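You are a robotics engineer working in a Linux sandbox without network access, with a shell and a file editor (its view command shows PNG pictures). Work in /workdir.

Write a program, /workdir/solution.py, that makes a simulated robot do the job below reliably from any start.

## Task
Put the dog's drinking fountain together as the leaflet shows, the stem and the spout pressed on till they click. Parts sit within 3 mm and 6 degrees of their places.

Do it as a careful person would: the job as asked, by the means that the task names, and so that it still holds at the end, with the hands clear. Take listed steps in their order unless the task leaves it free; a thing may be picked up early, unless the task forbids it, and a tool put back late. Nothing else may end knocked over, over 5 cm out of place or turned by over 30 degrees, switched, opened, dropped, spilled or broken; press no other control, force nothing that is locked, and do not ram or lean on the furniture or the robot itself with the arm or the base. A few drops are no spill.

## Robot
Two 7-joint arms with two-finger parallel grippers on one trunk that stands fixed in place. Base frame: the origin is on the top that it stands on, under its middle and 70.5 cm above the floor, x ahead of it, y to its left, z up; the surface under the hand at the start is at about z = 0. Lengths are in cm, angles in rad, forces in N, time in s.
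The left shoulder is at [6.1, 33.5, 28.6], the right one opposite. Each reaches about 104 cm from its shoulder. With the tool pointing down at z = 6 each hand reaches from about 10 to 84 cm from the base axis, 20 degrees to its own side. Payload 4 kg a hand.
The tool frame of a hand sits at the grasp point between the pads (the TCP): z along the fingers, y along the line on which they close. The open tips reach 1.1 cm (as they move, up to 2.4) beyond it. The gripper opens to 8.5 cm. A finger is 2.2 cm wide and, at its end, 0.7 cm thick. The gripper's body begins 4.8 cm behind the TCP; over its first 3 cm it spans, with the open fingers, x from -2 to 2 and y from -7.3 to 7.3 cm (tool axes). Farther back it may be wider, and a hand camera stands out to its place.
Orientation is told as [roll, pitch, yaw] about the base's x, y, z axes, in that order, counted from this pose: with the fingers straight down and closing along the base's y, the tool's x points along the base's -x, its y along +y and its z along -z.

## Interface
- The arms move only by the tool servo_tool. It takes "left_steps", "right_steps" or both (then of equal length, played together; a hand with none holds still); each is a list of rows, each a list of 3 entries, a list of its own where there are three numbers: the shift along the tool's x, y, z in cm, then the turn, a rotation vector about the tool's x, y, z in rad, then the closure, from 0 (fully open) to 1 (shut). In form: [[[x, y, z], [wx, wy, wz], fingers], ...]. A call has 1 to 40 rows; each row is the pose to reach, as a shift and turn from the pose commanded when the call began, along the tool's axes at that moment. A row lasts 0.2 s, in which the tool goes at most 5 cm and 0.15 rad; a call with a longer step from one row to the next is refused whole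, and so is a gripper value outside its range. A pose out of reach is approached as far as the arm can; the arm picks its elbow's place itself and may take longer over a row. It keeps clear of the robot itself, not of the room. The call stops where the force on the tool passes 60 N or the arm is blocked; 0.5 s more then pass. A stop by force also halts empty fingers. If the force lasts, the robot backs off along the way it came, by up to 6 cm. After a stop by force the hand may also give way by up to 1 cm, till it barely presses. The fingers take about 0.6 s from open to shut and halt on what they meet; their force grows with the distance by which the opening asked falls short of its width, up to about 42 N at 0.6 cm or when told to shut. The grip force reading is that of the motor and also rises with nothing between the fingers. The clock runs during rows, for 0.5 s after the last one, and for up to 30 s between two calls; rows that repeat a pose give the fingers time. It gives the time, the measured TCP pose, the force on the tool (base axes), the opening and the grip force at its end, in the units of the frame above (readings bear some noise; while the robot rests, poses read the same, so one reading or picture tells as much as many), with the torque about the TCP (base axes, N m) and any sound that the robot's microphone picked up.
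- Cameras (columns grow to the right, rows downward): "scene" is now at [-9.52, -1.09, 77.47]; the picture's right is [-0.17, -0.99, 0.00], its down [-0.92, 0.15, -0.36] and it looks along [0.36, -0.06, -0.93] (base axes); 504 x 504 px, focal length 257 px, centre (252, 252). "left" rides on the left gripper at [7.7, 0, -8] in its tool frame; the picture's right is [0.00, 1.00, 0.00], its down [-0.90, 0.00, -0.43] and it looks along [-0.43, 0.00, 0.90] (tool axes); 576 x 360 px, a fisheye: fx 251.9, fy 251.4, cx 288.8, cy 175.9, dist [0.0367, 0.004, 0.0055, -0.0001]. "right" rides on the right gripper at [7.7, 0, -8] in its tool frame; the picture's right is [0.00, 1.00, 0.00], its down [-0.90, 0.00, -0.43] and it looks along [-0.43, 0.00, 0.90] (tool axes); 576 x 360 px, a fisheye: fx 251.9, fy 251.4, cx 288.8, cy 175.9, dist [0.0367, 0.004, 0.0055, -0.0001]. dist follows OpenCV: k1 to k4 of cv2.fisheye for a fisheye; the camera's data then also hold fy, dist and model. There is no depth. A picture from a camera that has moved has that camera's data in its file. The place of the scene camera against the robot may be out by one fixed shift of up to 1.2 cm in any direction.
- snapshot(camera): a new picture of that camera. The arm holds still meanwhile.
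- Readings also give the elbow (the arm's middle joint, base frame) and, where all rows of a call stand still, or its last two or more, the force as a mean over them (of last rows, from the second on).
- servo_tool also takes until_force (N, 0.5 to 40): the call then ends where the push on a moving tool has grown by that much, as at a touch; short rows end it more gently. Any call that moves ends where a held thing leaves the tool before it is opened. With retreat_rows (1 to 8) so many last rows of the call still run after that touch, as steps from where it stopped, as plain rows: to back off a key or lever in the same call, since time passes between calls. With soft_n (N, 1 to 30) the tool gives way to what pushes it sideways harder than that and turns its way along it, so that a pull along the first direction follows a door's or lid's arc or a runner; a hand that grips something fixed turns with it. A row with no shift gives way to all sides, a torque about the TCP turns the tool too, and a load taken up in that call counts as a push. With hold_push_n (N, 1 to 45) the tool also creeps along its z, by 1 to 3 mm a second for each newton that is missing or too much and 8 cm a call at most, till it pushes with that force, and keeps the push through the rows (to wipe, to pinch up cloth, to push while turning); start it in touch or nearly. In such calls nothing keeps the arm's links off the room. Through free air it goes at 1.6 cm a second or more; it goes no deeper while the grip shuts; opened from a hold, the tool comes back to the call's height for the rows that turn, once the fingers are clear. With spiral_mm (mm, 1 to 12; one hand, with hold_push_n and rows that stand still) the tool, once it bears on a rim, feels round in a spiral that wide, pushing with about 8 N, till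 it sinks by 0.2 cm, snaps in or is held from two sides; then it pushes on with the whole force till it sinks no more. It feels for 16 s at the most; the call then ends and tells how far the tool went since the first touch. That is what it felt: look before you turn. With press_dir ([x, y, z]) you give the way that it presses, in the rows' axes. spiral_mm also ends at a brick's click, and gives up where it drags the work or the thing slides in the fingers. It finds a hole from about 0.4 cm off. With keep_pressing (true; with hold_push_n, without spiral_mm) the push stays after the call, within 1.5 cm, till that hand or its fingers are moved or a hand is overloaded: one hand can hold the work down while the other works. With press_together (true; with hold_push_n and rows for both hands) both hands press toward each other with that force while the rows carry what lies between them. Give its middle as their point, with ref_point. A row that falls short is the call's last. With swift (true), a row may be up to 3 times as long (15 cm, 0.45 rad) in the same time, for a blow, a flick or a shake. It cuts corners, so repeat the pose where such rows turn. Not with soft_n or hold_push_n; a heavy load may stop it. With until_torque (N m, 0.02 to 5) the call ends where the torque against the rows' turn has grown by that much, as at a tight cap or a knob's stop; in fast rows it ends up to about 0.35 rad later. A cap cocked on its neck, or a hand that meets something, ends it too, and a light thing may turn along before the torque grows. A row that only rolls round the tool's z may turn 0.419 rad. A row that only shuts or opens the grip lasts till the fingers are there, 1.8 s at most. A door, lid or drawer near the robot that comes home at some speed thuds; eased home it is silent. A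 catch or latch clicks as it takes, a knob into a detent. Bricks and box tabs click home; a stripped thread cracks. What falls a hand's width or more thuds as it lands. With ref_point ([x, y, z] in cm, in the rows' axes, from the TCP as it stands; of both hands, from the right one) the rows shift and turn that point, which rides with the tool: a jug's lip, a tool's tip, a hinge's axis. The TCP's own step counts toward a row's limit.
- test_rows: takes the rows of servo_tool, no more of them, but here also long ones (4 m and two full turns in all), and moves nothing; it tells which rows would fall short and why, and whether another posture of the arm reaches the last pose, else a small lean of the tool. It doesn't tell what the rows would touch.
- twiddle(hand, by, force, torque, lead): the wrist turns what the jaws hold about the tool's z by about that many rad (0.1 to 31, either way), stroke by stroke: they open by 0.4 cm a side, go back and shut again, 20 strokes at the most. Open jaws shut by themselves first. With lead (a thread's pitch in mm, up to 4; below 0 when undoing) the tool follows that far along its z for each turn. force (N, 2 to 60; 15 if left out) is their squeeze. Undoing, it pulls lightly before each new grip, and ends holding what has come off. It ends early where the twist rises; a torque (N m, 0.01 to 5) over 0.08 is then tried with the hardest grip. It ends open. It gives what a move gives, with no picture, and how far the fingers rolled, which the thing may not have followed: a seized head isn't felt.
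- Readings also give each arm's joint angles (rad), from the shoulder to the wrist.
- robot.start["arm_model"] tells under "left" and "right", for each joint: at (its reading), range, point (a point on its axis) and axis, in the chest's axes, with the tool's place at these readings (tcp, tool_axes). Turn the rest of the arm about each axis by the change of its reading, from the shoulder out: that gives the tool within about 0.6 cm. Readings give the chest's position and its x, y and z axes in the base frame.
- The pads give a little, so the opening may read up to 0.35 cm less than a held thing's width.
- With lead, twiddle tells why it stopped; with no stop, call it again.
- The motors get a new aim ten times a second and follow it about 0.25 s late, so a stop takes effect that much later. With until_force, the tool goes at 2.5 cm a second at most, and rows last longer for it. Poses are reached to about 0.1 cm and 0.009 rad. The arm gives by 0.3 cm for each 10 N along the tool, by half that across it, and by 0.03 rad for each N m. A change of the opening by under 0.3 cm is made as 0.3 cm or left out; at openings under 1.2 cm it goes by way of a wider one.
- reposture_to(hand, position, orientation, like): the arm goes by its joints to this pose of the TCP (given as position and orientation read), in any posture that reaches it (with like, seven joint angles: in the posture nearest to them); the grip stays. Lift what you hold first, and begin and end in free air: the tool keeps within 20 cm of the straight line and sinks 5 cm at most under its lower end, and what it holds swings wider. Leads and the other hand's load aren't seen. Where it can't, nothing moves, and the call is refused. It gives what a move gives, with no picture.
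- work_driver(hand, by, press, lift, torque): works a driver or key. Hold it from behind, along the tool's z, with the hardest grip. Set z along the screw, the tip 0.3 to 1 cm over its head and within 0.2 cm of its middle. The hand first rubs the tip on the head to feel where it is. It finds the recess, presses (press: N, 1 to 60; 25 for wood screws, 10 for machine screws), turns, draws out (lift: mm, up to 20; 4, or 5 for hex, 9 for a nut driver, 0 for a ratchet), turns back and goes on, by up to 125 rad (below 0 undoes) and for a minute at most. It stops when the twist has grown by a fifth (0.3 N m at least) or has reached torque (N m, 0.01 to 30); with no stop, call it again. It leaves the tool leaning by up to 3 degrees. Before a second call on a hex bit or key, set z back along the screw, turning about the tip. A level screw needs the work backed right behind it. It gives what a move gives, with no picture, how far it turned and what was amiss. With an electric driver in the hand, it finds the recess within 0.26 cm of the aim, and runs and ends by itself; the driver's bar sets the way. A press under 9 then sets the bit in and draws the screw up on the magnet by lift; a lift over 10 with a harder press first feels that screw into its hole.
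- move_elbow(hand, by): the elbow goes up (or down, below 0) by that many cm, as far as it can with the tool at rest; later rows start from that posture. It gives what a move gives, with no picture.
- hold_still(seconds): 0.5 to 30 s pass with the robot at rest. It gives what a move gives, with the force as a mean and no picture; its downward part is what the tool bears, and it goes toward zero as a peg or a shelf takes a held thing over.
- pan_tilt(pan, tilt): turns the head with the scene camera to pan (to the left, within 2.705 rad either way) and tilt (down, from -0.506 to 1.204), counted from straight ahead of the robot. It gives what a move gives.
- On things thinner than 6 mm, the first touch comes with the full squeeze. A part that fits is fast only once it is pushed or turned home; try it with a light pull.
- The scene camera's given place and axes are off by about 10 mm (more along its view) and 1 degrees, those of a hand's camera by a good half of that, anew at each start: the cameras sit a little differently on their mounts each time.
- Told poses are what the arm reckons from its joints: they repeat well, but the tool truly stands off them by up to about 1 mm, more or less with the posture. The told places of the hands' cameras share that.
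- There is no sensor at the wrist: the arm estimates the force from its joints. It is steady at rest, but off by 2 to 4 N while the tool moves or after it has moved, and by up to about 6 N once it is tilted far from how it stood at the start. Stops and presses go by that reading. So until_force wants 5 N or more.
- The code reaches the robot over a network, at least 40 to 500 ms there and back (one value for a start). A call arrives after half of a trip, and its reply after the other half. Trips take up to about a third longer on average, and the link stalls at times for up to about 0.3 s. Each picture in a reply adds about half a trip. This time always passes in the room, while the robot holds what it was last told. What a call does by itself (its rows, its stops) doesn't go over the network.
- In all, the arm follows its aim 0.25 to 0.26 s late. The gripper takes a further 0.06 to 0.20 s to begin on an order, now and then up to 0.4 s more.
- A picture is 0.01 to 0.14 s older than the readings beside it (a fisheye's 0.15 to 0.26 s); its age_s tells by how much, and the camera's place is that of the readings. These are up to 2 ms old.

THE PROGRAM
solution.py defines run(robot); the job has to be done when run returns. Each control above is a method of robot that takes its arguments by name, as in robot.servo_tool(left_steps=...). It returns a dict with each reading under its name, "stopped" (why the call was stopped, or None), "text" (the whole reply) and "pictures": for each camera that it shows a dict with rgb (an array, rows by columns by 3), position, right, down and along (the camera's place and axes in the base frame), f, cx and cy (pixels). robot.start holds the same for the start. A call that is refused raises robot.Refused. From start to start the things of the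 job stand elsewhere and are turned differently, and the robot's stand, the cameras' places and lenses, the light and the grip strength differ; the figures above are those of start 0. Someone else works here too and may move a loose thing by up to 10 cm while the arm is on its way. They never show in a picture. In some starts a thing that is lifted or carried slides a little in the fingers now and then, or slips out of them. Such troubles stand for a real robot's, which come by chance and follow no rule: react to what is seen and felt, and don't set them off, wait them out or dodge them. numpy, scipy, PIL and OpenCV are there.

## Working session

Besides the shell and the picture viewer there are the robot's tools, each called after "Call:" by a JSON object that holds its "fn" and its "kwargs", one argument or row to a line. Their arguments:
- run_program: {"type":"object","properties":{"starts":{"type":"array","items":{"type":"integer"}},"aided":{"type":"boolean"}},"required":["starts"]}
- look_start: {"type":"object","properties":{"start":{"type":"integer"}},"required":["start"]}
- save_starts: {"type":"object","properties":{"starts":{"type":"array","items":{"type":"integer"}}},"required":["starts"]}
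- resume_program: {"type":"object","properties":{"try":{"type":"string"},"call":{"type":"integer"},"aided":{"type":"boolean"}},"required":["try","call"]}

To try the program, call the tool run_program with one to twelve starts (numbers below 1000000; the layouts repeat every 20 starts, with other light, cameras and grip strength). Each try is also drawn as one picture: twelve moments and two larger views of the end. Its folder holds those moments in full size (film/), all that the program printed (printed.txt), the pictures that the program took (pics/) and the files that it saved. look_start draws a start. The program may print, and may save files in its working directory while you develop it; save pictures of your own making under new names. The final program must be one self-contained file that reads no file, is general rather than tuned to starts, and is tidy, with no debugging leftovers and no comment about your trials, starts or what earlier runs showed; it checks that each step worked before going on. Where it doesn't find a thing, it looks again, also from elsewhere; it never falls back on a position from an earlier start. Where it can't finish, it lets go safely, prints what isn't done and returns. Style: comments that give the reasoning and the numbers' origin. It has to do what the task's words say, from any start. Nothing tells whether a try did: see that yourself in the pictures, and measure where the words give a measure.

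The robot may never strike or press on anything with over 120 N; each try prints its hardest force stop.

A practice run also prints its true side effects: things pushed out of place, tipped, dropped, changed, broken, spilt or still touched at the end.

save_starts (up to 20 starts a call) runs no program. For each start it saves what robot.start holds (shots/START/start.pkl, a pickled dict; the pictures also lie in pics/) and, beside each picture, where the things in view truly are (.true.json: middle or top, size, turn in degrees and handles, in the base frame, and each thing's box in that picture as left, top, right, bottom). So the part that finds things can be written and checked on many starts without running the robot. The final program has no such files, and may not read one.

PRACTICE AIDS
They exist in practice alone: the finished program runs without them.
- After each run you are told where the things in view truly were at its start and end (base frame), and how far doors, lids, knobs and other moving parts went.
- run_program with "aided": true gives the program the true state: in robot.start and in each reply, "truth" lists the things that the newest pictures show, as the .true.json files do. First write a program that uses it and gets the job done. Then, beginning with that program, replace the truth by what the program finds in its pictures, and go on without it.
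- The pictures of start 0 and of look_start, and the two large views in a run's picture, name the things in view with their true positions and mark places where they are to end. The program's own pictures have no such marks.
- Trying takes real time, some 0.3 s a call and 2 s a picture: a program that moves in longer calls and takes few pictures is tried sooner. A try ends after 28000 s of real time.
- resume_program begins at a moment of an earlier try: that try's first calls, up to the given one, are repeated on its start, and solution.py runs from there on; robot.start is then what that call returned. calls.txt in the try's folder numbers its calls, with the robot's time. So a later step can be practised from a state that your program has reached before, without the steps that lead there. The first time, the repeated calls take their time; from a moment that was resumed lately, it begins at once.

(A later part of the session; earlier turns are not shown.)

```bash
cd /workdir && ls && cat build.sh && wc -l src/* && cat src/head.py src/a_geometry.py
```

```text
build.sh
corr_left.npy
corr_right.npy
dev.py
geo1.py
geo2.py
geo3.py
geo4.py
geo5.py
geo6.py
geo7.py
lib0.py
lib1.py
mont.py
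pics
runs
shots
solution.py
src
start0
t1.py
t2.py
v
vis0.py
#!/bin/bash
cd /workdir
python3 - "$@" <<'PY'
import sys
parts=[open('src/'+f).read().strip('\n') for f in ('head.py','a_geometry.py','b_vision.py','c_arm.py','d_job.py')]
s='\n\n\n'.join(parts)+'\n'
if len(sys.argv)>1 and sys.argv[1]=='dev': s+=open('src/z_dev.py').read()
open('solution.py','w').write(s)
PY
  205 src/a_geometry.py
  174 src/b_vision.py
  120 src/c_arm.py
  393 src/d_job.py
    7 src/head.py
   42 src/z_dev.py
  941 total
from dataclasses import dataclass

import cv2
import numpy as np
from scipy import ndimage
from scipy.spatial.transform import Rotation

# ---------------------------------------------------------------- poses

UP = np.array([0.0, 0.0, 1.0])
FINGERS_DOWN = np.diag([-1.0, 1.0, -1.0])


def pose(position, axes=None):
    """A 4x4 pose."""
    T = np.eye(4)
    T[:3, 3] = position
    if axes is not None:
        T[:3, :3] = axes
    return T


def apply(T, points):
    return points @ T[:3, :3].T + T[:3, 3]


def turn(vector):
    return Rotation.from_rotvec(vector).as_matrix()


def standing(xy, z, yaw=0.0):
    """The pose of an upright part whose foot is at height z."""
    return pose([xy[0], xy[1], z], turn(yaw * UP))


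def nudged(T, x):
    """T shifted by x[:3] and turned by x[3:] about its own origin, both in the outer axes."""
    return pose(T[:3, 3] + x[:3], turn(x[3:6]) @ T[:3, :3])


def raised(T, by):
    return nudged(T, np.array([0, 0, by, 0, 0, 0]))


def tool_axes(yaw, lean=0.0):
    """Fingers down, the wrist leaning by `lean` toward the direction `yaw`, away from the camera."""
    return turn(yaw * UP) @ turn([0.0, lean, 0.0]) @ FINGERS_DOWN


def yaw_of(T):
    return np.arctan2(T[1, 0], T[0, 0])


def tilt_of(T):
    return np.arccos(np.clip(T[2, 2], -1, 1))


def wrap(angle, period=2 * np.pi):
    return (angle + period / 2) % period - period / 2


def heading(yaw):
    return np.array([np.cos(yaw), np.sin(yaw), 0.0])


def apart(a, b):
    """The level distance between two poses."""
    return np.linalg.norm(a[:2, 3] - b[:2, 3])


def tip_reach(opening):
    """How far the fingertips stand beyond the TCP: 1.1 cm open, 2.4 cm shut, on a 5.7 cm link."""
    return 1.1 + 0.96 * (np.sqrt(5.7 ** 2 - (opening / 2 - 0.55) ** 2) - 4.32)


# ---------------------------------------------------------------- shapes

# A cue weighs red, green and blue so that it is higher inside an edge than outside it.
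# ANY takes a colour step of either sign: bare steel and shading have no fixed one.
LIGHT, DARK = (0.5, 0.0, 0.5), (-0.33, -0.33, -0.33)
BLUE, TEAL, ANY = (0.0, -1.5, 1.5), (-1.0, 1.0, 0.0), (0.0, 0.0, 0.0)


class Shape:
    """A part's edges and solids, in cm from the middle of its foot, z along its axis.

    tubes: (x, inner radius, outer radius, z from, z to), the solids that hide what is behind them
    boxes: (low corner, high corner), likewise
    rims:  (x, radius, z, +1 for a top or -1 for a bottom, cue), used where they are the outline
    marks: (x, radius, z, +1 or -1, cue), circles on a face, used wherever that face shows
    walls: (radius, z from, z to, cue), the two straight sides of a cylinder's outline
    lines: (from, to, outward, cue), straight edges
    """

    def __init__(self, tubes=(), boxes=(), rims=(), marks=(), walls=(), lines=()):
        self.tubes, self.boxes, self.walls = tubes, boxes, walls
        self.circles = [(True, *c) for c in rims] + [(False, *c) for c in marks]
        self.lines = lines

    def edges(self, eye):
        """Rows of point, tangent, outward direction and cue, for a camera at `eye`."""
        rows = []

        def add(*columns):
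            rows.append(np.hstack(np.broadcast_arrays(*map(np.atleast_2d, columns))))

        for outline, x, radius, z, face, cue in self.circles:
            angle = np.linspace(0, 2 * np.pi, int(20 + 14 * radius), endpoint=False)
            radial = np.column_stack([np.cos(angle), np.sin(angle), 0 * angle])
            points = radial * radius + [x, 0, z]
            face_shows = face * (eye[2] - z) > 0
            wall_shows = ((eye - points) * radial).sum(1) > 0
            keep = wall_shows != face_shows if outline else np.full(len(angle), face_shows)
            add(points[keep], np.cross(UP, radial[keep]), radial[keep] + outline * face * UP, cue)
        for radius, z0, z1, cue in self.walls:
            away = np.hypot(eye[0], eye[1])
            if away > 1.5 * radius:
                for side in (-1, 1):
                    radial = heading(np.arctan2(eye[1], eye[0]) + side * np.arccos(radius / away))
                    heights = np.arange(z0 + 0.15, z1, 0.3)[:, None]
                    add(radial * radius + heights * UP, UP, radial, cue)
        for a, b, outward, cue in self.lines:
            a, b = np.array(a, float), np.array(b, float)
            count = max(3, int(np.linalg.norm(b - a) / 0.25))
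            add(a + (b - a) * ((np.arange(count) + 0.5) / count)[:, None], b - a, outward, cue)
        return np.vstack(rows)

    def hides(self, points, eye, grow):
        """Which points have a solid, grown by `grow`, between them and the eye."""
        way = eye - points
        way = np.where(abs(way) < 1e-9, 1e-9, way)
        hidden = np.zeros(len(points), bool)
        for x, inner, outer, z0, z1 in self.tubes:
            ends = np.sort((np.array([z0 - grow, z1 + grow]) - points[:, 2:]) / way[:, 2:], axis=1)
            ends = np.clip(ends, 0, 1)
            flat, step = points[:, :2] - [x, 0], way[:, :2]
            closest = np.clip(-(flat * step).sum(1) / (step * step).sum(1), ends[:, 0], ends[:, 1])
            radii = [np.linalg.norm(flat + step * t[:, None], axis=1) for t in (closest, *ends.T)]
            hidden |= ((ends[:, 0] < ends[:, 1]) & (radii[0] < outer + grow)
                       & (np.maximum(radii[1], radii[2]) > inner - grow))
        for low, high in self.boxes:
            a, b = (np.array(low) - grow - points) / way, (np.array(high) + grow - points) / way
            hidden |= np.maximum(np.minimum(a, b).max(1), 0) < np.minimum(np.maximum(a, b).min(1), 1)
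        return hidden


def mirrored(lines):
    """The straight edges of one quarter, repeated in all four."""
    flips = [np.array([x, y, 1]) for x in (1, -1) for y in (1, -1)]
    return [(a * f, b * f, outward * f, cue) for a, b, outward, cue in lines for f in flips]


# All sizes were measured on the parts, by fitting circles to hand-camera pictures from many sides.
BASIN = Shape(tubes=[(0, 9.5, 9.8, 0, 6.9)], rims=[(0, 10.03, 6.92, 1, TEAL)])
SEAT = Shape(marks=[(0, 2.59, 1.38, 1, LIGHT)])
LEDGES = Shape(lines=mirrored([
    ((7.1, 0, 5.2), (7.1, 1.5, 5.2), (-1, 0, 0), ANY),
    ((8.4, 0, 5.2), (8.4, 1.5, 5.2), (1, 0, 0), LIGHT),
    ((7.2, 2.1, 6.55), (8.8, 2.1, 6.55), (0, 1, 1), LIGHT),
    ((7.2, 1.6, 5.2), (8.3, 1.6, 5.2), (0, 1, 0), ANY),
    ((7.1, 2.1, 2.0), (7.1, 2.1, 6.3), (0, 1, 0), ANY)]))
PUMP = Shape(
    tubes=[(0, 0, 2.0, 0, 3.2), (0, 0, 0.53, 3.2, 4.6)],
    rims=[(0, 2.0, 3.2, 1, DARK), (0, 2.0, 0.05, -1, DARK)],
    marks=[(0, 0.53, 4.52, 1, ANY)],
    walls=[(2.0, 0, 3.2, DARK)])
SLEEVE = Shape(
    tubes=[(0, 2.1, 2.9, 0, 2.4)],
    rims=[(0, 2.88, 2.37, 1, BLUE), (0, 2.88, 0.05, -1, BLUE)],
    marks=[(0, 2.09, 2.24, 1, DARK)],
    walls=[(2.9, 0, 2.4, BLUE)])
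STEM = Shape(
    tubes=[(0, 0, 0.92, 0, 8.4), (0, 0, 1.15, 0, 0.6)],
    rims=[(0, 0.92, 8.38, 1, LIGHT), (0, 1.16, 0.1, -1, LIGHT)],
    marks=[(0, 0.59, 8.48, 1, DARK)],
    walls=[(0.92, 1.0, 8.2, LIGHT)])
CUP_X = 4.2
HOLDER = Shape(
    tubes=[(0, 0.99, 1.57, 0, 3.0)] + [(x, 0, 2.6, 0, 1.3) for x in (CUP_X, -CUP_X)],
    boxes=[((-8.6, -1.5, 0), (-6.5, 1.5, 0.8)), ((6.5, -1.5, 0), (8.6, 1.5, 0.8))],
    rims=[(x, 2.61, z, face, LIGHT) for x in (CUP_X, -CUP_X) for z, face in ((1.32, 1), (0.04, -1))],
    marks=[(0, 0.99, 2.96, 1, DARK), (0, 1.58, 2.96, 1, LIGHT)],
    lines=mirrored([((6.7, 1.5, 0.8), (8.5, 1.5, 0.8), (0, 1, 0), LIGHT),
                    ((8.6, 0, 0.8), (8.6, 1.4, 0.8), (1, 0, 0), LIGHT)]))
FILTER = Shape(
    tubes=[(0, 0, 2.1, 0, 2.2)],
    rims=[(0, 2.1, 2.1, 1, DARK), (0, 2.1, 0.1, -1, DARK)],
    marks=[(0, r + d, 2.25, 1, cue) for r in (0.85, 1.68) for d, cue in ((0.07, LIGHT), (-0.07, DARK))],
    walls=[(2.1, 0, 2.2, DARK)])
DISH = Shape(
    tubes=[(0, 0.97, 1.6, 0, 2.6), (0, 1.6, 6.0, 0, 0.3), (0, 6.0, 7.4, 0.6, 1.1)],
    marks=[(0, 0.97, 2.58, 1, DARK), (0, 1.6, 2.56, 1, ANY), (0, 5.96, 0.29, 1, ANY), (0, 7.5, 1.2, 1, ANY)])
SPOUT = Shape(
    tubes=[(0, 0, 1.5, 0, 1.6), (0, 0, 2.2, 1.6, 2.35)],
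    rims=[(0, 2.19, 2.32, 1, BLUE), (0, 2.2, 1.62, -1, BLUE), (0, 1.52, 0.1, -1, BLUE)],
    marks=[(0, 0.27, 3.1, 1, DARK)])


def gripper(opening):
    """The hand in the tool frame: boxes for pads, links and palm, and the pads' light side strips."""
    y, tip = opening / 2, tip_reach(opening)
    top, end = tip - 3.78, tip - 0.35
    boxes, lines = [((-2.2, -4, -12), (2.2, 4, -5))], []
    for s in (1, -1):
        for x, y0, y1, z0, z1 in ((1.1, y, y + 1.4, tip - 4.1, tip - 0.3), (2.0, 0.6 * y, 7.5, -12, tip - 4.1)):
            boxes.append(((-x, min(s * y0, s * y1), z0), (x, max(s * y0, s * y1), z1)))
        near, far = s * (y + 0.125), s * (y + 0.645)
        lines += [((1.1, near, top + 0.1), (1.1, near, end - 0.2), (0, -s, 0), LIGHT),
                  ((1.1, far, top + 0.1), (1.1, far, end - 1.4), (0, s, 0), LIGHT),
                  ((1.1, near + s * 0.1, top), (1.1, far - s * 0.1, top), (0, 0, -1), LIGHT),
                  ((1.1, near + s * 0.1, end), (1.1, far - s * 0.1, end), (0, 0, 1), ANY)]
    return Shape(boxes=boxes), Shape(lines=lines)
```

```bash
cd /workdir && cat src/b_vision.py src/c_arm.py
```

```text
# ---------------------------------------------------------------- seeing

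# The hand camera's told place in the tool frame; its true place is `mount`, found at each start.
TOLD_MOUNT = pose([7.7, 0.0, -8.0], np.array([[0, -0.9024, -0.431], [1, 0, 0], [0, -0.431, 0.9024]]))
EDGE_STEP = 0.035   # a colour step of this share of the brightness counts as an edge; grain gives a third of it


class View:
    """One picture of a hand's fisheye camera."""

    def __init__(self, picture, mount, opening):
        axes = np.column_stack([picture["right"], picture["down"], picture["along"]])
        told = pose(picture["position"], Rotation.from_matrix(axes).as_matrix())
        self.tool = told @ np.linalg.inv(TOLD_MOUNT)
        self.mount = mount
        self.hand, self.strips = gripper(opening)
        self.focal = np.array([picture["f"], picture["fy"]])
        self.centre = np.array([picture["cx"], picture["cy"]])
        self.lens = np.array([*picture["dist"][::-1], 1.0])
        self.rgb = np.asarray(picture["rgb"], np.float32)
        self.sharp = cv2.GaussianBlur(self.rgb, (0, 0), 0.6)
        self.soft = cv2.GaussianBlur(self.rgb, (0, 0), 1.2)

    @property
    def camera(self):
        return self.tool @ self.mount

    def pixels(self, points):
        """Pixels of points that are given in the camera's frame."""
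        off_axis = np.hypot(points[..., 0], points[..., 1]) + 1e-9
        angle = np.arctan2(off_axis, points[..., 2])
        scale = angle * np.polyval(self.lens, angle * angle) / off_axis
        return points[..., :2] * scale[..., None] * self.focal + self.centre

    def project(self, points):
        return self.pixels(apply(np.linalg.inv(self.camera), points))

    def covers(self, pixels):
        """Inside the frame and the lens's circle of light (290 px), with room for an edge search."""
        size = np.array(self.rgb.shape[1::-1])
        return (((pixels > 5) & (pixels < size - 6)).all(-1)
                & (np.linalg.norm(pixels - self.centre, axis=-1) < 275))

    def in_sight(self, points, others=()):
        """Which points (base frame) are in the picture and not behind the hand or the others."""
        seen = self.covers(self.project(points))
        for shape, T in ((self.hand, self.tool), *others):
            inverse = np.linalg.inv(T)
            seen &= ~shape.hides(apply(inverse, points), apply(inverse, self.camera[:3, 3]), 0.1)
        return seen

    def edges(self, shape, T, others=()):
        """The edge rows of a shape at pose T that should show."""
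        eye = apply(np.linalg.inv(T), self.camera[:3, 3])
        rows = shape.edges(eye)
        if shape is self.strips:
            return rows
        return rows[~shape.hides(rows[:, :3], eye, -0.12) & self.in_sight(apply(T, rows[:, :3]), others)]

    def trace(self, rows, poses):
        """Pixels and outward normals of edge rows, for one pose or a stack of poses."""
        M = np.linalg.inv(self.camera) @ poses
        turned = [rows[:, i:i + 3] @ np.swapaxes(M[..., :3, :3], -1, -2) for i in (0, 3, 6)]
        points = turned[0] + M[..., None, :3, 3]
        pixels = self.pixels(points)
        along, outward = (self.pixels(points + 0.01 * d) - pixels for d in turned[1:])
        normal = along[..., ::-1] * [1, -1] / (np.linalg.norm(along, axis=-1, keepdims=True) + 1e-12)
        return pixels, normal * np.sign((normal * outward).sum(-1, keepdims=True))

    @staticmethod
    def sample(image, pixels):
        return cv2.remap(image, pixels.astype(np.float32), None, cv2.INTER_LINEAR, borderMode=cv2.BORDER_REPLICATE)

    def contrast(self, image, pixels, normals, cues):
        """The step of the cue across each pixel, as a share of the brightness there."""
        inner, outer = self.sample(image, pixels - normals), self.sample(image, pixels + normals)
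        step = inner - outer
        step = np.where(cues.any(-1), (step * cues).sum(-1), 0.58 * np.linalg.norm(step, axis=-1))
        return step, step / ((inner + outer).mean(-1) / 2 + 40)

    def snap_to_edges(self, rows, T, window):
        """The strongest fitting edge within `window` px of each row: its pixel, the normal, and if there is one."""
        pixels, normals = self.trace(rows, T)
        offsets = np.arange(-window - 0.5, window + 0.6, 0.5)
        track = pixels[:, None] + normals[:, None] * offsets[:, None]
        step, share = self.contrast(self.sharp, track, normals[:, None], rows[:, None, 9:])
        before, here, after = step[:, :-2], step[:, 1:-1], step[:, 2:]
        peak = (here >= before) & (here > after) & (share[:, 1:-1] > EDGE_STEP)
        best = np.argmax(peak * here * np.exp(-(offsets[1:-1] / window) ** 2), axis=1)
        at = np.arange(len(rows)), best
        fraction = 0.5 * (before[at] - after[at]) / np.minimum(before[at] - 2 * here[at] + after[at], -1e-6)
        offset = offsets[1:-1][best] + 0.5 * np.clip(fraction, -1, 1)
        return pixels + normals * offset[:, None], normals, peak[at]

    def best_of(self, shape, poses, others=()):
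        """Of a stack of nearby poses, the one whose edges lie best on the picture's, and its score."""
        rows = self.edges(shape, poses[len(poses) // 2], others)
        if len(rows) < 12:
            return poses[0], 0.0
        _, share = self.contrast(self.soft, *self.trace(rows, poses), rows[:, 9:])
        scores = np.tanh(share / (3 * EDGE_STEP)).mean(1)
        return poses[np.argmax(scores)], scores.max()

    def support(self, shape, T, others=()):
        """The share of a shape's showing edge points that have an edge within a pixel or so."""
        rows = self.edges(shape, T, others)
        return self.snap_to_edges(rows, T, 1.0)[2].mean() if len(rows) >= 12 else 0.0


def adjust(sightings, spread, windows=(4, 3, 2, 1.5)):
    """Robust least squares on edges, from x = 0 with the prior standard deviations `spread`.

    sightings(x) lists (view, shape, pose, others); it may also set the views' mounts from x.
    """
    spread = np.asarray(spread, float)
    x, free = np.zeros(len(spread)), np.flatnonzero(spread)
    for window in windows:
        matches = []
        for view, shape, T, others in sightings(x):
            rows = view.edges(shape, T, others)
            if len(rows):
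                pixels, normals, found = view.snap_to_edges(rows, T, window)
                matches.append((rows[found, :3], pixels[found], normals[found]))
            else:
                matches.append((np.zeros((0, 3)), np.zeros((0, 2)), np.zeros((0, 2))))

        def misfit(y):
            return np.concatenate([((view.project(apply(T, points)) - pixels) * normals).sum(1)
                                   for (view, _, T, _), (points, pixels, normals) in zip(sightings(y), matches)])

        for _ in range(3):
            error = misfit(x)
            slopes = np.column_stack([(misfit(x + 1e-4 * np.eye(len(x))[i]) - error) / 1e-4 for i in free])
            # Neighbouring edge points err alike, so each counts as if it were good to 1 px only.
            weights = 1 / (1 + (error / (0.3 * window)) ** 2)
            prior = 1 / spread[free] ** 2
            x[free] -= np.linalg.solve(slopes.T @ (slopes * weights[:, None]) + np.diag(prior),
                                       slopes.T @ (weights * error) + prior * x[free])
    return x


def grid(T, first, second, reach, step):
    """Poses on a square grid round T, along two directions."""
    count = int(np.ceil(reach / step))
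    a, b = np.mgrid[-count:count + 1, -count:count + 1].reshape(2, -1, 1) * step
    poses = np.tile(T, (len(a), 1, 1))
    poses[:, :3, 3] += a * first + b * second
    return poses


def fit(view, shape, guess, spread, reach=0.0, turns=(0.0,), others=()):
    """A shape's pose near `guess` and its support: a level search within `reach`, then least squares."""
    if reach:
        step = np.linalg.norm(guess[:3, 3] - view.camera[:3, 3]) / 100   # 2.5 px
        guess = max((view.best_of(shape, grid(nudged(guess, [0, 0, 0, 0, 0, t]), *np.eye(3)[:2], reach, step), others)
                     for t in turns), key=lambda found: found[1])[0]
    T = nudged(guess, adjust(lambda x: [(view, shape, nudged(guess, x), others)], spread))
    return T, view.support(shape, T, others)


def blobs(view, cue, radius, z, region, count):
    """Places on the level z where a patch of about this radius stands out by the cue, strongest first."""
    step = 0.25
    x, y = np.mgrid[region[0]:region[1]:step, region[2]:region[3]:step]
    points = np.stack([x, y, np.full_like(x, z)], -1)
    seen = view.in_sight(points.reshape(-1, 3)).reshape(x.shape).astype(np.float32)
    colours = view.sample(view.soft, view.project(points))
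    value = (colours @ np.array(cue)).astype(np.float32) * seen
    inner, outer = (cv2.GaussianBlur(value, (0, 0), s) / (cv2.GaussianBlur(seen, (0, 0), s) + 1e-3)
                    for s in (0.6 * radius / step, 1.5 * radius / step))
    score = (inner - outer) * seen
    peaks = np.argwhere((ndimage.maximum_filter(score, int(radius / step) * 2 + 1) == score) & (score > 1))
    peaks = sorted(map(tuple, peaks), key=lambda at: -score[at])[:count]
    return [points[at][:2] for at in peaks]
# ---------------------------------------------------------------- moving

OPEN = 8.53
SAFE_TIPS = 16.5   # fingertips pass over the finished fountain, 14.4 cm tall, at this height


class Trouble(Exception):
    """A step didn't work; it may be tried again."""


class Arm:
    """One arm with its gripper and camera.

    Poses are in the work frame: the base frame, shifted so that this arm's camera sees the
    table at z = 0 and the basin where the other arm's camera sees it.
    """

    def __init__(self, robot, side):
        self.robot, self.side = robot, side
        self.shoulder = np.array([6.1, 33.5 if side == "left" else -33.5, 28.6])
        self.mount = TOLD_MOUNT
        self.frame_shift = np.zeros(3)
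        self.reading_shift = np.zeros(3)
        self.snapped = False
        self.read(robot.start)
        self.closure = float(np.clip(1 - self.opening / OPEN, 0, 1))

    def read(self, reply):
        axes = Rotation.from_euler("xyz", reply[self.side + "_orientation"]).as_matrix() @ FINGERS_DOWN
        self.told = pose(reply[self.side + "_position"], axes)
        self.opening = reply[self.side + "_width"]
        self.force = np.array(reply[self.side + "_force"])
        self.elbow = np.array(reply[self.side + "_elbow"])
        self.stopped = reply["stopped"]
        self.snapped |= any(line.startswith("heard") and ("snap" in line or "click" in line)
                            for line in reply["text"].splitlines())

    @property
    def tool(self):
        return nudged(self.told, [*(self.reading_shift + self.frame_shift), 0, 0, 0])

    def look(self):
        view = View(self.robot.snapshot(camera=self.side)["pictures"][self.side], self.mount, self.opening)
        # The TCP reading and the camera's told place differ by a steady millimetre or so.
        self.reading_shift = view.tool[:3, 3] - self.told[:3, 3]
        view.tool[:3, 3] += self.frame_shift
        return view

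    def wait(self, seconds):
        self.read(self.robot.hold_still(seconds=seconds))

    def rows_through(self, poses):
        steps = np.linalg.inv(self.tool) @ np.array(poses)
        return [[step[:3, 3].tolist(), Rotation.from_matrix(step[:3, :3]).as_rotvec().tolist(), self.closure]
                for step in steps]

    def play(self, poses, **options):
        self.read(self.robot.servo_tool(**{self.side + "_steps": self.rows_through(poses)}, **options))

    @staticmethod
    def way(start, goal, step):
        """Poses along a straight line. The yaw never passes behind the robot, where the wrist's range ends."""
        yaws = [np.arctan2(-T[0, 1], T[1, 1]) for T in (start, goal)]
        rests = [turn(-yaw * UP) @ T[:3, :3] for yaw, T in zip(yaws, (start, goal))]
        lean = Rotation.from_matrix(rests[1] @ rests[0].T).as_rotvec()
        shift, swing = goal[:3, 3] - start[:3, 3], yaws[1] - yaws[0]
        count = int(max(np.linalg.norm(shift) / step, np.hypot(swing, np.linalg.norm(lean)) / 0.13)) + 1
        return [pose(start[:3, 3] + shift * t, turn((yaws[0] + swing * t) * UP) @ turn(lean * t) @ rests[0])
                for t in np.arange(1, count + 1) / count]

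    def go(self, *goals, step=3.5, within=0.3):
        """Through free air to each goal in turn, and then closer if it ends more than `within` off."""
        for _ in range(3):
            poses = []
            for goal in goals:
                poses += self.way(poses[-1] if poses else self.tool, goal, step)
            poses.append(poses[-1])   # one row of rest, since pictures are a quarter second old
            for first in range(0, len(poses), 40):
                self.play(poses[first:first + 40])
                if self.stopped:
                    raise Trouble(f"the {self.side} arm {self.stopped}")
            goals = goals[-1:]
            miss = np.linalg.inv(self.tool) @ goals[0]
            off, askew = np.linalg.norm(miss[:3, 3]), Rotation.from_matrix(miss[:3, :3]).magnitude()
            if off < within and askew < 0.012:
                return
        if off > 0.5 or askew > 0.05:
            raise Trouble(f"the {self.side} arm falls {off:.1f} cm short")

    def travel(self, goal, height, within=0.3):
        """Straight up until the TCP is at `height`, across, and straight down to the goal."""
        corners = [raised(T, height - T[2, 3]) for T in (self.tool, goal) if T[2, 3] < height - 0.3]
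        self.go(*corners, goal, within=within)

    def rise(self, by):
        """Straight up, with no aim: after a touch the arm stands off the pose that it was told."""
        self.play(self.way(self.tool, raised(self.tool, by), 2.0))

    def feel_down(self, by, force, step=0.4):
        """Straight down by `by` cm, or until something pushes back. Tells whether something did."""
        self.play(self.way(self.tool, raised(self.tool, -by), max(step, by / 38)), until_force=force)
        return self.stopped is not None

    def press(self, force, seconds=1.4, **options):
        """Push straight down with this force, however the tool leans."""
        down = (-self.tool[2, :3]).tolist()
        self.play([self.tool] * round(seconds / 0.2), hold_push_n=force, press_dir=down, **options)

    def set_opening(self, opening, now=True):
        self.closure = float(np.clip(1 - opening / OPEN, 0, 1))
        if now:
            self.play([self.tool] * 3)

    def park(self):
        """Up and out to its own side, where it leaves the basin to the other arm."""
        self.travel(pose([31, 0.8 * self.shoulder[1], 26], tool_axes(0, 0.2)), SAFE_TIPS + 2.5, within=1.0)

    def reaches(self, T):
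        """The wrist lies 31 cm behind the TCP; the elbow lets it be 24.3 to 73.5 cm from the shoulder."""
        return 25.6 < np.linalg.norm(T[:3, 3] - 31 * T[:3, 2] - self.shoulder) < 71
```

```bash
cd /workdir && cat src/d_job.py src/z_dev.py
```

```text
# ---------------------------------------------------------------- the job

TRAY = 0.4                    # height of the trays' floors
TABLE = (6, 52, -64, 52)      # x and y range in which things are looked for
GOOD_FIT = 0.6                # true fits find 0.7 to 1 of their edge points, false ones under a half


@dataclass(eq=False)
class Part:
    name: str
    shape: Shape
    cue: tuple      # what makes it stand out from afar ...
    patch: tuple    # ... and the radius and height of that patch
    side: float     # y at which it is first looked for
    height: float
    width: float    # where it is gripped
    grip: float     # height of the grip above its foot
    entry: float    # height of its foot where it first meets its mate
    seat: float     # height of its foot when it is home
    over: float     # height of the tallest thing that it is carried over
    squeeze: float = None
    clicks: bool = False


# In the leaflet's order; its first picture is the basin, which stays where it stands.
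# The fingertips end 0.5 cm under the grip: above the seat ring and the cups' rims.
PARTS = [
    Part("pump", PUMP, DARK, (2.0, 2.4), 24, 4.6, 4.0, 2.3, 1.4, 0.8, 8.9),
    Part("foam sleeve", SLEEVE, BLUE, (2.9, 1.8), 24, 2.4, 5.8, 1.4, 5.4, 1.6, 8.9, squeeze=0.35),
    Part("stem", STEM, LIGHT, (1.0, 4.0), 24, 8.5, 1.84, 3.5, 5.4, 4.2, 7.0, clicks=True),
    Part("filter holder", HOLDER, LIGHT, (3.0, 1.5), 24, 3.0, 3.14, 2.0, 12.7, 5.2, 12.7),
    Part("first filter", FILTER, DARK, (2.1, 1.8), -38, 2.2, 4.2, 1.8, 6.5, 5.6, 12.7),
    Part("second filter", FILTER, DARK, (2.1, 1.8), -38, 2.2, 4.2, 1.8, 6.5, 5.6, 12.7),
    Part("dish", DISH, DARK, (1.0, 2.6), -38, 2.6, 3.2, 1.6, 12.7, 8.2, 12.7),
    Part("spout", SPOUT, BLUE, (2.2, 2.4), 24, 3.1, 4.4, 1.7, 12.7, 11.3, 12.7, clicks=True),
]


def calibrate(arm, views, basin):
    """Find how the camera sits on the hand, from the pads' strips and several views of the basin.

    The strips tie the camera to the fingers; the basin, seen from places far apart, settles
    its aim and the table's height. Returns the basin's pose as this arm sees it.
    """
    first = views[0].mount

    def sightings(x):
        found, T = [], nudged(basin, [*x[6:9], 0, 0, 0])
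        for view in views:
            view.mount = first @ pose(x[:3], turn(x[3:6]))
            found += [(view, view.strips, view.tool, ()), (view, BASIN, T, ()), (view, SEAT, T, [(BASIN, T)])]
        return found

    found = sightings(adjust(sightings, [0.5] * 3 + [0.01] * 3 + [1, 1, 0.2], (5, 4, 3, 2, 1.5)))
    if min(view.support(shape, T) for view, shape, T, _ in found if shape is not SEAT) < GOOD_FIT:
        raise Trouble(f"the {arm.side} camera's pictures of the basin don't agree")
    arm.mount = views[0].mount
    return found[1][2]


def rough_mount(view):
    """The camera's place on the hand from the pads' strips alone. It is told to within about 1.5 cm."""
    right, down, along = view.camera[:3, :3].T
    tool, _ = max((view.best_of(view.strips, grid(nudged(view.tool, [*(depth * along), 0, 0, 0]), right, down, 1.8, 0.09))
                   for depth in np.arange(-1.8, 1.9, 0.3)), key=lambda found: found[1])
    first = np.linalg.inv(tool) @ view.camera

    def sightings(x):
        view.mount = first @ pose(x[:3], turn(x[3:6]))
        return [(view, view.strips, view.tool, ())]

    sightings(adjust(sightings, [0.5] * 3 + [0.007] * 3))
    return view.mount


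def clearance(tool, opening, things):
    """The least distance from the hand and its camera to the outsides of standing things."""
    y, tip = opening / 2, tip_reach(opening)
    boxes = [((-1.1, -y - 1.5, -3), (1.1, y + 1.5, tip)), ((-2, -y - 3.6, -8), (2, y + 3.6, -2.5)),
             ((-4, -5, -20), (4, 5, -7.8)), ((4, -3, -12), (10.5, 3, -6))]
    ring = np.array([heading(a) for a in np.linspace(0, 2 * np.pi, 24, endpoint=False)])
    points = [apply(np.linalg.inv(tool) @ T, ring * outer + [x, 0, z])
              for shape, T in things for x, _, outer, z0, z1 in shape.tubes for z in np.linspace(z0, z1, 5)]
    if not points:
        return np.inf
    points = np.vstack(points)
    return min(np.linalg.norm(points - np.clip(points, low, high), axis=1).min() for low, high in boxes)


class Job:
    def __init__(self, robot):
        self.left, self.right = Arm(robot, "left"), Arm(robot, "right")
        self.basin = None   # its pose, with x along the ledges
        self.placed = {}    # part -> its pose in the basin's frame

    def arm_for(self, y):
        """The arm on that side; the other one makes room."""
        arm, other = (self.left, self.right) if y > self.basin[1, 3] else (self.right, self.left)
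        if abs(other.tool[1, 3] - other.shoulder[1]) > 12 or other.tool[2, 3] < 24:
            other.park()
        return arm

    def built(self):
        """The basin and what is in it, as (shape, pose)."""
        return [(BASIN, self.basin)] + [(part.shape, self.basin @ T) for part, T in self.placed.items()]

    # ---- the basin

    def spot_basin(self, view):
        found = [fit(view, BASIN, standing(xy, 0), [1, 1, 0, 0, 0, 0], reach=5)
                 for xy in blobs(view, TEAL, 8, 4, TABLE, 3)]
        T, support = max(found, key=lambda f: f[1], default=(None, 0))
        return T if support > GOOD_FIT else None

    def ledge_yaw(self, view, T):
        """The basin at T, turned so that its ledges lie where the picture has them."""
        others = [(BASIN, T)] + [(part.shape, T @ P) for part, P in self.placed.items()]
        turned = [standing(T[:2, 3], 0, yaw) for yaw in np.radians(np.arange(-180, 0, 1.5))]
        best, _ = max((view.best_of(LEDGES, P[None], others) for P in turned), key=lambda found: found[1])
        return fit(view, LEDGES, best, [0, 0, 0, 0, 0, 0.05], others=others)

    def prepare(self, arm):
        """Find the basin with this arm's camera and calibrate the camera on it."""
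        out = np.sign(arm.shoulder[1])
        for x, y in ((33, 4), (33, 20), (42, 0), (33, -12)):
            arm.set_opening(OPEN, now=False)
            arm.travel(pose([x, out * y, 28], tool_axes(0, 0.2)), 28)
            views = [arm.look()]
            arm.mount = rough_mount(views[0])
            basin = self.spot_basin(views[0])
            if basin is None:
                continue
            for dx, dy, opening in ((3, -6, 2.5), (8, 6, OPEN)):
                arm.set_opening(opening, now=False)
                arm.go(pose([basin[0, 3] + dx, basin[1, 3] + out * dy, 15], tool_axes(0, 0.2)))
                arm.wait(0.5)
                views.append(arm.look())
            try:
                basin = calibrate(arm, views, basin)
            except Trouble as trouble:
                print(trouble)
                continue
            agreed = self.basin is not None and apart(self.basin, basin) < 0.4
            arm.frame_shift += standing((self.basin if agreed else basin)[:2, 3], 0)[:3, 3] - basin[:3, 3]
            self.basin, _ = self.ledge_yaw(self.view_of(arm, basin[:2, 3], 13, 0), standing((self.basin if agreed else basin)[:2, 3], 0))
            return
        raise Trouble("the basin isn't found")

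    def view_of(self, arm, xy, height, yaw, back=0.0):
        """A picture from straight over xy (or `back` cm short of it), with the TCP at this height."""
        axes = tool_axes(yaw, 0.15)
        camera_offset = axes @ TOLD_MOUNT[:3, 3]
        place = np.array([*(xy - camera_offset[:2]), height]) - back * heading(yaw)
        arm.travel(pose(place, axes), height)
        return arm.look()

    def follow_basin(self, view, others=()):
        """Update the basin's place from its rim. Tells whether it still stands where it stood."""
        T, support = fit(view, BASIN, self.basin, [0.3, 0.3, 0, 0, 0, 0], others=[*others, *self.built()[1:]])
        if support < GOOD_FIT or apart(T, self.basin) > 0.5:
            return False
        self.basin = T
        return True

    # ---- finding and taking a part

    def spot(self, view, part):
        """Where the part stands in this view, away from the basin, or None."""
        found = []
        for xy in blobs(view, part.cue, *part.patch, TABLE, 10):
            if np.linalg.norm(xy - self.basin[:2, 3]) < 10.5:
                continue
            if part.shape is HOLDER:
                turns = np.radians(np.arange(-180, 0, 7.5))
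                T, support = fit(view, HOLDER, standing(xy, TRAY), [1, 1, 0, 0, 0, 0.2], 5, turns, self.built())
            else:
                T, support = fit(view, part.shape, standing(xy, TRAY), [1, 1, 0, 0, 0, 0], 3, others=self.built())
            # A filter has much the pump's outline, but only the filter has rings.
            if support > GOOD_FIT and not (part.shape is PUMP and
                                           fit(view, FILTER, T, [1, 1, 0, 0, 0, 0], 1.5)[1] > support - 0.1):
                found.append((support, T))
        return max(found, key=lambda f: f[0])[1] if found else None

    def find(self, part):
        """Look for the part from over its tray, then from elsewhere. Returns its pose and its neighbours."""
        for x, y in ((32, part.side), (38, part.side + 9), (30, part.side - 9), (34, 0), (32, -part.side)):
            arm = self.arm_for(y)
            arm.set_opening(OPEN, now=False)
            arm.travel(pose([x, y, 24], tool_axes(0, 0.22)), SAFE_TIPS + 2.5, within=1.0)
            view = arm.look()
            T = self.spot(view, part)
            if T is not None:
                later = [p for p in PARTS[PARTS.index(part) + 1:] if p.side == part.side]
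                near = [(p.shape, self.spot(view, p)) for p in later]
                return T, [(shape, P) for shape, P in near if P is not None and apart(P, T) > 2]
        raise Trouble(f"the {part.name} isn't found")

    def plan_grip(self, arm, part, T, things):
        """The tool's pose for the grip: as upright as the arm's reach allows, and clear of other things."""
        if part.shape is HOLDER:
            # Across the hub, between the cups; the fingers fit there up to 20 degrees off square.
            along = wrap(yaw_of(T), np.pi)
            yaws = [(along + half + off, 1.2 * abs(off)) for half in (-np.pi, 0, np.pi) for off in (0, -0.3, 0.3)]
        else:
            yaws = [(yaw, 0.0) for yaw in np.arange(-1.5, 1.6, 0.25)]
        options = []
        for yaw, cost in yaws:
            for lean in np.arange(0, 0.75, 0.03):
                axes = tool_axes(yaw, lean)
                # A leaning pad's corner dips by 1.1 cm * sin(lean); the grip goes up by part of that.
                point = T[:3, 3] + UP * (part.grip + 0.7 * np.sin(lean))
                tool = pose(point - axes[:, 2] * (tip_reach(part.width) - 0.8), axes)
                if abs(yaw) < 2.1 and arm.reaches(tool):
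                    room = min(clearance(raised(tool, up), min(OPEN, part.width + 2.4), things) for up in (0, 3))
                    options.append((cost + lean + 0.12 * abs(yaw) + 0.5 * max(0, 1.5 - room), tool))
                    break
        if not options:
            raise Trouble(f"the {part.name} is out of reach")
        return min(options, key=lambda option: option[0])[1]

    def take(self, part):
        """Grip the part and lift it. Returns the arm and the part's pose in the tool frame."""
        T, near = self.find(part)
        spread = [0.5, 0.5, 0, 0, 0, 0.1 * (part.shape is HOLDER)]
        for _ in range(6):
            arm = self.arm_for(T[1, 3])
            tool = self.plan_grip(arm, part, T, near + self.built())
            drop = max(4.5, part.height - part.grip + 2.5)
            arm.set_opening(part.width + 2.4, now=False)
            arm.travel(raised(tool, drop), SAFE_TIPS + 2.5)
            view = arm.look()
            now, support = fit(view, part.shape, T, spread, 1.5)
            if support < GOOD_FIT or apart(now, T) > 0.7:
                # Someone has moved it, and may still be at it.
                print(f"the {part.name} isn't where it was seen; looking again")
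                arm.wait(2.0)
                T, near = self.find(part)
                continue
            tool[:3, 3] += now[:3, 3] - T[:3, 3]
            T = now
            arm.go(raised(tool, drop - 0.5), within=0.15)
            blocked = arm.feel_down(arm.tool[2, 3] - tool[2, 3], 8, step=0.5)
            view = arm.look()
            now, support = fit(view, part.shape, T, spread, 0.6)
            if blocked or support < GOOD_FIT or apart(now, T) > 0.3:
                print(f"the fingers aren't round the {part.name}; looking again")
                arm.rise(drop)
                T, near = self.find(part)
                continue
            arm.set_opening(part.width - part.squeeze if part.squeeze else 0)
            if abs(arm.opening - part.width) > 0.45:
                print(f"the grip on the {part.name} is {arm.opening} cm wide; looking again")
                arm.set_opening(part.width + 2.4)
                arm.rise(drop)
                T, near = self.find(part)
                continue
            held = np.linalg.inv(arm.tool) @ now
            held[1, 3] = 0   # the jaws centre what they hold
            return arm, held
        raise Trouble(f"the {part.name} can't be gripped")

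    def check_grip(self, arm, part, held, view):
        """The part's pose in the tool frame as the picture shows it now; it may have slid or swung."""
        if arm.opening < part.width - 0.6:
            raise Trouble(f"the {part.name} has left the fingers")
        grip = pose(UP * part.grip)

        def settle(guess, spread):
            def at(x):
                return view.tool @ nudged(guess @ grip, x) @ np.linalg.inv(grip)
            T = at(adjust(lambda x: [(view, part.shape, at(x), ())], spread))
            return np.linalg.inv(view.tool) @ T, view.support(part.shape, T)

        swivel = 0.02 * (part.shape is HOLDER)
        firm, support = settle(held, [0.05, 0.05, 0.05, 0, 0, swivel])
        starts = [view.best_of(part.shape, grid(view.tool @ nudged(held @ grip, [0, 0, 0, 0, swing, 0]) @ np.linalg.inv(grip),
                                                view.tool[:3, 0], view.tool[:3, 2], 1.5, 0.1))
                  for swing in (0, -0.1, 0.1, -0.2, 0.2, -0.35, 0.35)]
        start, _ = max(starts, key=lambda found: found[1])
        loose, loose_support = settle(np.linalg.inv(view.tool) @ start, [0.5, 0.1, 0.5, 0.01, 0.1, swivel])
        self.note("grip", part, view, firm, support, loose, loose_support)
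        if max(support, loose_support) < GOOD_FIT - 0.1:
            raise Trouble(f"the {part.name} isn't seen in the fingers")
        return loose if loose_support > support + 0.08 else firm

    def note(self, *what):
        pass

    # ---- putting a part in

    def home(self, part):
        """The part's place in the basin's frame, by what is in there already."""
        by_shape = {p.shape: T for p, T in self.placed.items()}
        if part.shape is FILTER:
            end = -1 if part is PARTS[4] else 1
            return standing(apply(by_shape[HOLDER], np.array([end * CUP_X, 0, 0])), part.seat)
        return standing(by_shape.get(STEM, by_shape.get(PUMP, np.eye(4)))[:2, 3], part.seat)

    def aim(self, arm, part, held):
        """The tool's pose with the part upright at its place."""
        target = self.basin @ self.home(part)
        pivot = np.linalg.inv(held)
        now = arm.tool @ held
        tool_yaw = np.arctan2(-arm.tool[0, 1], arm.tool[1, 1])
        if part.shape is HOLDER:
            yaw = yaw_of(now) + wrap(yaw_of(self.basin) - yaw_of(now), np.pi)
        else:
            wanted = -0.3 * np.sign(arm.shoulder[1])
            if part.shape is FILTER:
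                # The fingers pass on either side of the hub, and the hand leans away from the stem.
                outward = np.arctan2(*(target[:2, 3] - self.basin[:2, 3])[::-1])
                wanted = outward - 0.5 * np.sign(outward)
            yaw = yaw_of(now) + wanted - tool_yaw
        return standing(target[:2, 3], part.seat, yaw) @ pivot

    def measure_mate(self, view, part, in_hand):
        """Refine the place of what the part goes onto, from a picture in which that is in plain view."""
        if not self.follow_basin(view, [in_hand]):
            raise Trouble("the basin has moved")
        for mate, T in self.placed.items():
            if mate.shape in (STEM, HOLDER):
                others = [in_hand] + [thing for thing in self.built() if thing[0] is not mate.shape]
                spread = [0.15, 0.15, 0, 0, 0, 0.02 * (mate.shape is HOLDER)]
                now, support = fit(view, mate.shape, self.basin @ T, spread, others=others)
                self.note("mate", mate, view, now, support)
                if support > GOOD_FIT:
                    self.placed[mate] = np.linalg.inv(self.basin) @ now

    def put(self, arm, part, held):
        """Carry the held part over, line it up and lower it until it is home."""
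        arm.go(raised(arm.tool, part.over + 2 - TRAY), step=2.5, within=1.0)
        seated = self.aim(arm, part, held)
        high = raised(seated, part.over + 2 - part.seat)
        # From here the camera looks straight down on the mate, past the part in the hand.
        aside = seated[:3, 1] * 5 * (part.shape is HOLDER) - seated[:3, 0] * [1, 1, 0] * (9.5 if part.shape is DISH else 5)
        arm.go(nudged(high, [*aside, 0, 0, 0]))
        view = arm.look()
        held = self.check_grip(arm, part, held, view)
        self.measure_mate(view, part, (part.shape, view.tool @ held))
        for attempt in range(4):
            seated = self.aim(arm, part, held)
            arm.travel(raised(seated, part.entry + 0.8 - part.seat), arm.tool[2, 3], within=0.15)
            view = arm.look()
            held = self.check_grip(arm, part, held, view)
            seated = self.aim(arm, part, held)
            arm.go(raised(seated, part.entry + 0.5 - part.seat), within=0.08)
            arm.snapped = False
            arm.feel_down(part.entry + 0.5 - part.seat + 0.6, 6)
            short = (arm.tool @ held)[2, 3] - part.seat
            self.note("down", part, arm, held, short)
            if short < 0.35:
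                return held
            print(f"the {part.name} stops {short:.1f} cm above its place; lining it up again")
            arm.rise(part.entry + 1 - part.seat - short)
        raise Trouble(f"the {part.name} doesn't go in")

    def click(self, arm):
        """Press harder and harder, up to the 45 N that a push fit may need, until the snap is heard."""
        for force in (15, 25, 35, 45):
            if not arm.snapped:
                arm.press(force)
        arm.press(3, seconds=1.0)
        return arm.snapped

    def install(self, part):
        arm, held = self.take(part)
        held = self.put(arm, part, held)
        T = arm.tool @ held
        if part.clicks and not self.click(arm):
            print(f"the {part.name} didn't click")
        arm.set_opening(part.width + 1.6)
        arm.rise(3)
        arm.go(raised(arm.tool, max(0, SAFE_TIPS + 2.5 - arm.tool[2, 3])), within=1.0)
        arm.set_opening(OPEN, now=False)
        view = self.view_of(arm, self.basin[:2, 3], max(19, part.seat + 10), 0, back=4)
        guess = standing(T[:2, 3], part.seat, yaw_of(T))
        self.follow_basin(view, [(part.shape, guess)])
        now, support = fit(view, part.shape, guess, [0.1, 0.1, 0.3, 0.03, 0.03, 0.03 * (part.shape is HOLDER)], others=self.built())
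        self.note("check", part, view, now, support)
        level, _ = fit(view, part.shape, guess, [0.1, 0.1, 0, 0, 0, 0.03 * (part.shape is HOLDER)], others=self.built())
        self.placed[part] = np.linalg.inv(self.basin) @ level


def run(robot, job_class=Job):
    job = job_class(robot)
    job.left.park()
    job.prepare(job.right)
    job.right.park()
    job.prepare(job.left)
    for part in PARTS:
        job.install(part)
    job.left.park()
    job.right.park()


# ======== dev wrapper
import pickle as _pk, traceback as _tb, time as _time
np.set_printoptions(precision=2,suppress=True,linewidth=200)
_TN={'pump':'fountain pump','foam sleeve':'foam sleeve','stem':'riser stem','filter holder':'filter holder','first filter':'carbon filter','second filter':'carbon filter','dish':'drinking dish','spout':'fountain spout'}
class _Rec:
    def __init__(s,r):
        s.r=r; s.start=r.start; s.Refused=r.Refused; s.log=[('start',{},r.start)]; s.truth=[]; s.t=0; s.low=99
    def __getattr__(s,n):
        f=getattr(s.r,n)
        def g(**kw):
            rep=f(**kw); s.log.append((n,kw,rep)); s.t=rep.get('time',s.t)
            if n=='snapshot': s.truth=rep.get('truth') or []
            for h in ('left','right'):
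                if h+'_elbow' in rep: s.low=min(s.low,rep[h+'_elbow'][2])
            ex=[l[:170] for l in rep['text'].split('\n') if not l.startswith(('left_','right_','time','chest','head','taken')) and 'joints allow' not in l and 'as much as was asked' not in l]
            if ex and n!='test_rows': print('   #%d t=%s'%(len(s.log)-1,s.t),ex)
            return rep
        return g
def _err(rec,part,T):
    c=apply(T,UP*part.height/2); L=[t for t in rec.truth if t['name']==_TN[part.name]]
    if not L: return ''
    t=min(L,key=lambda t:np.linalg.norm(c-t['centre']))
    return 'err %s tilt %.0f/%s'%(c-t['centre'],np.degrees(tilt_of(T)),t.get('tilt'))+(' yaw %.1f'%wrap(np.degrees(yaw_of(T))-t['yaw'],180) if part.shape is HOLDER and 'yaw' in t else '')
def _note(self,kind,part,*a):
    rec=self.left.robot; n='  .%d %s %s'%(len(rec.log)-1,kind,part.name)
    if kind=='grip':
        view,firm,s,loose,ls=a; print(n,'firm %.2f'%s,firm[:3,3],_err(rec,part,view.tool@firm),'| loose %.2f'%ls,loose[:3,3],_err(rec,part,view.tool@loose))
    elif kind=='down':
        arm,held,short=a; print(n,'short %.2f'%short,'F',arm.force,'at',(arm.tool@held)[:3,3],'lean %.2f'%np.arccos(-arm.tool[2,2]))
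    else:
        view,T,s=a; print(n,'%.2f'%s,T[:3,3],_err(rec,part,T),'basin',self.basin[:2,3],'%.1f'%np.degrees(yaw_of(self.basin)))
Job.note=_note
_run=run
def run(robot):
    rec=_Rec(robot); t0=_time.process_time()
    try: _run(rec)
    except Exception: _tb.print_exc(file=__import__('sys').stdout)
    print('lowest elbow',rec.low,'cpu %.0f'%(_time.process_time()-t0))
    if not getattr(robot,'replay',0): _pk.dump(rec.log,open('log.pkl','wb'))
    for k in range(1): print('\n'*getattr(robot,'pad',0))
```

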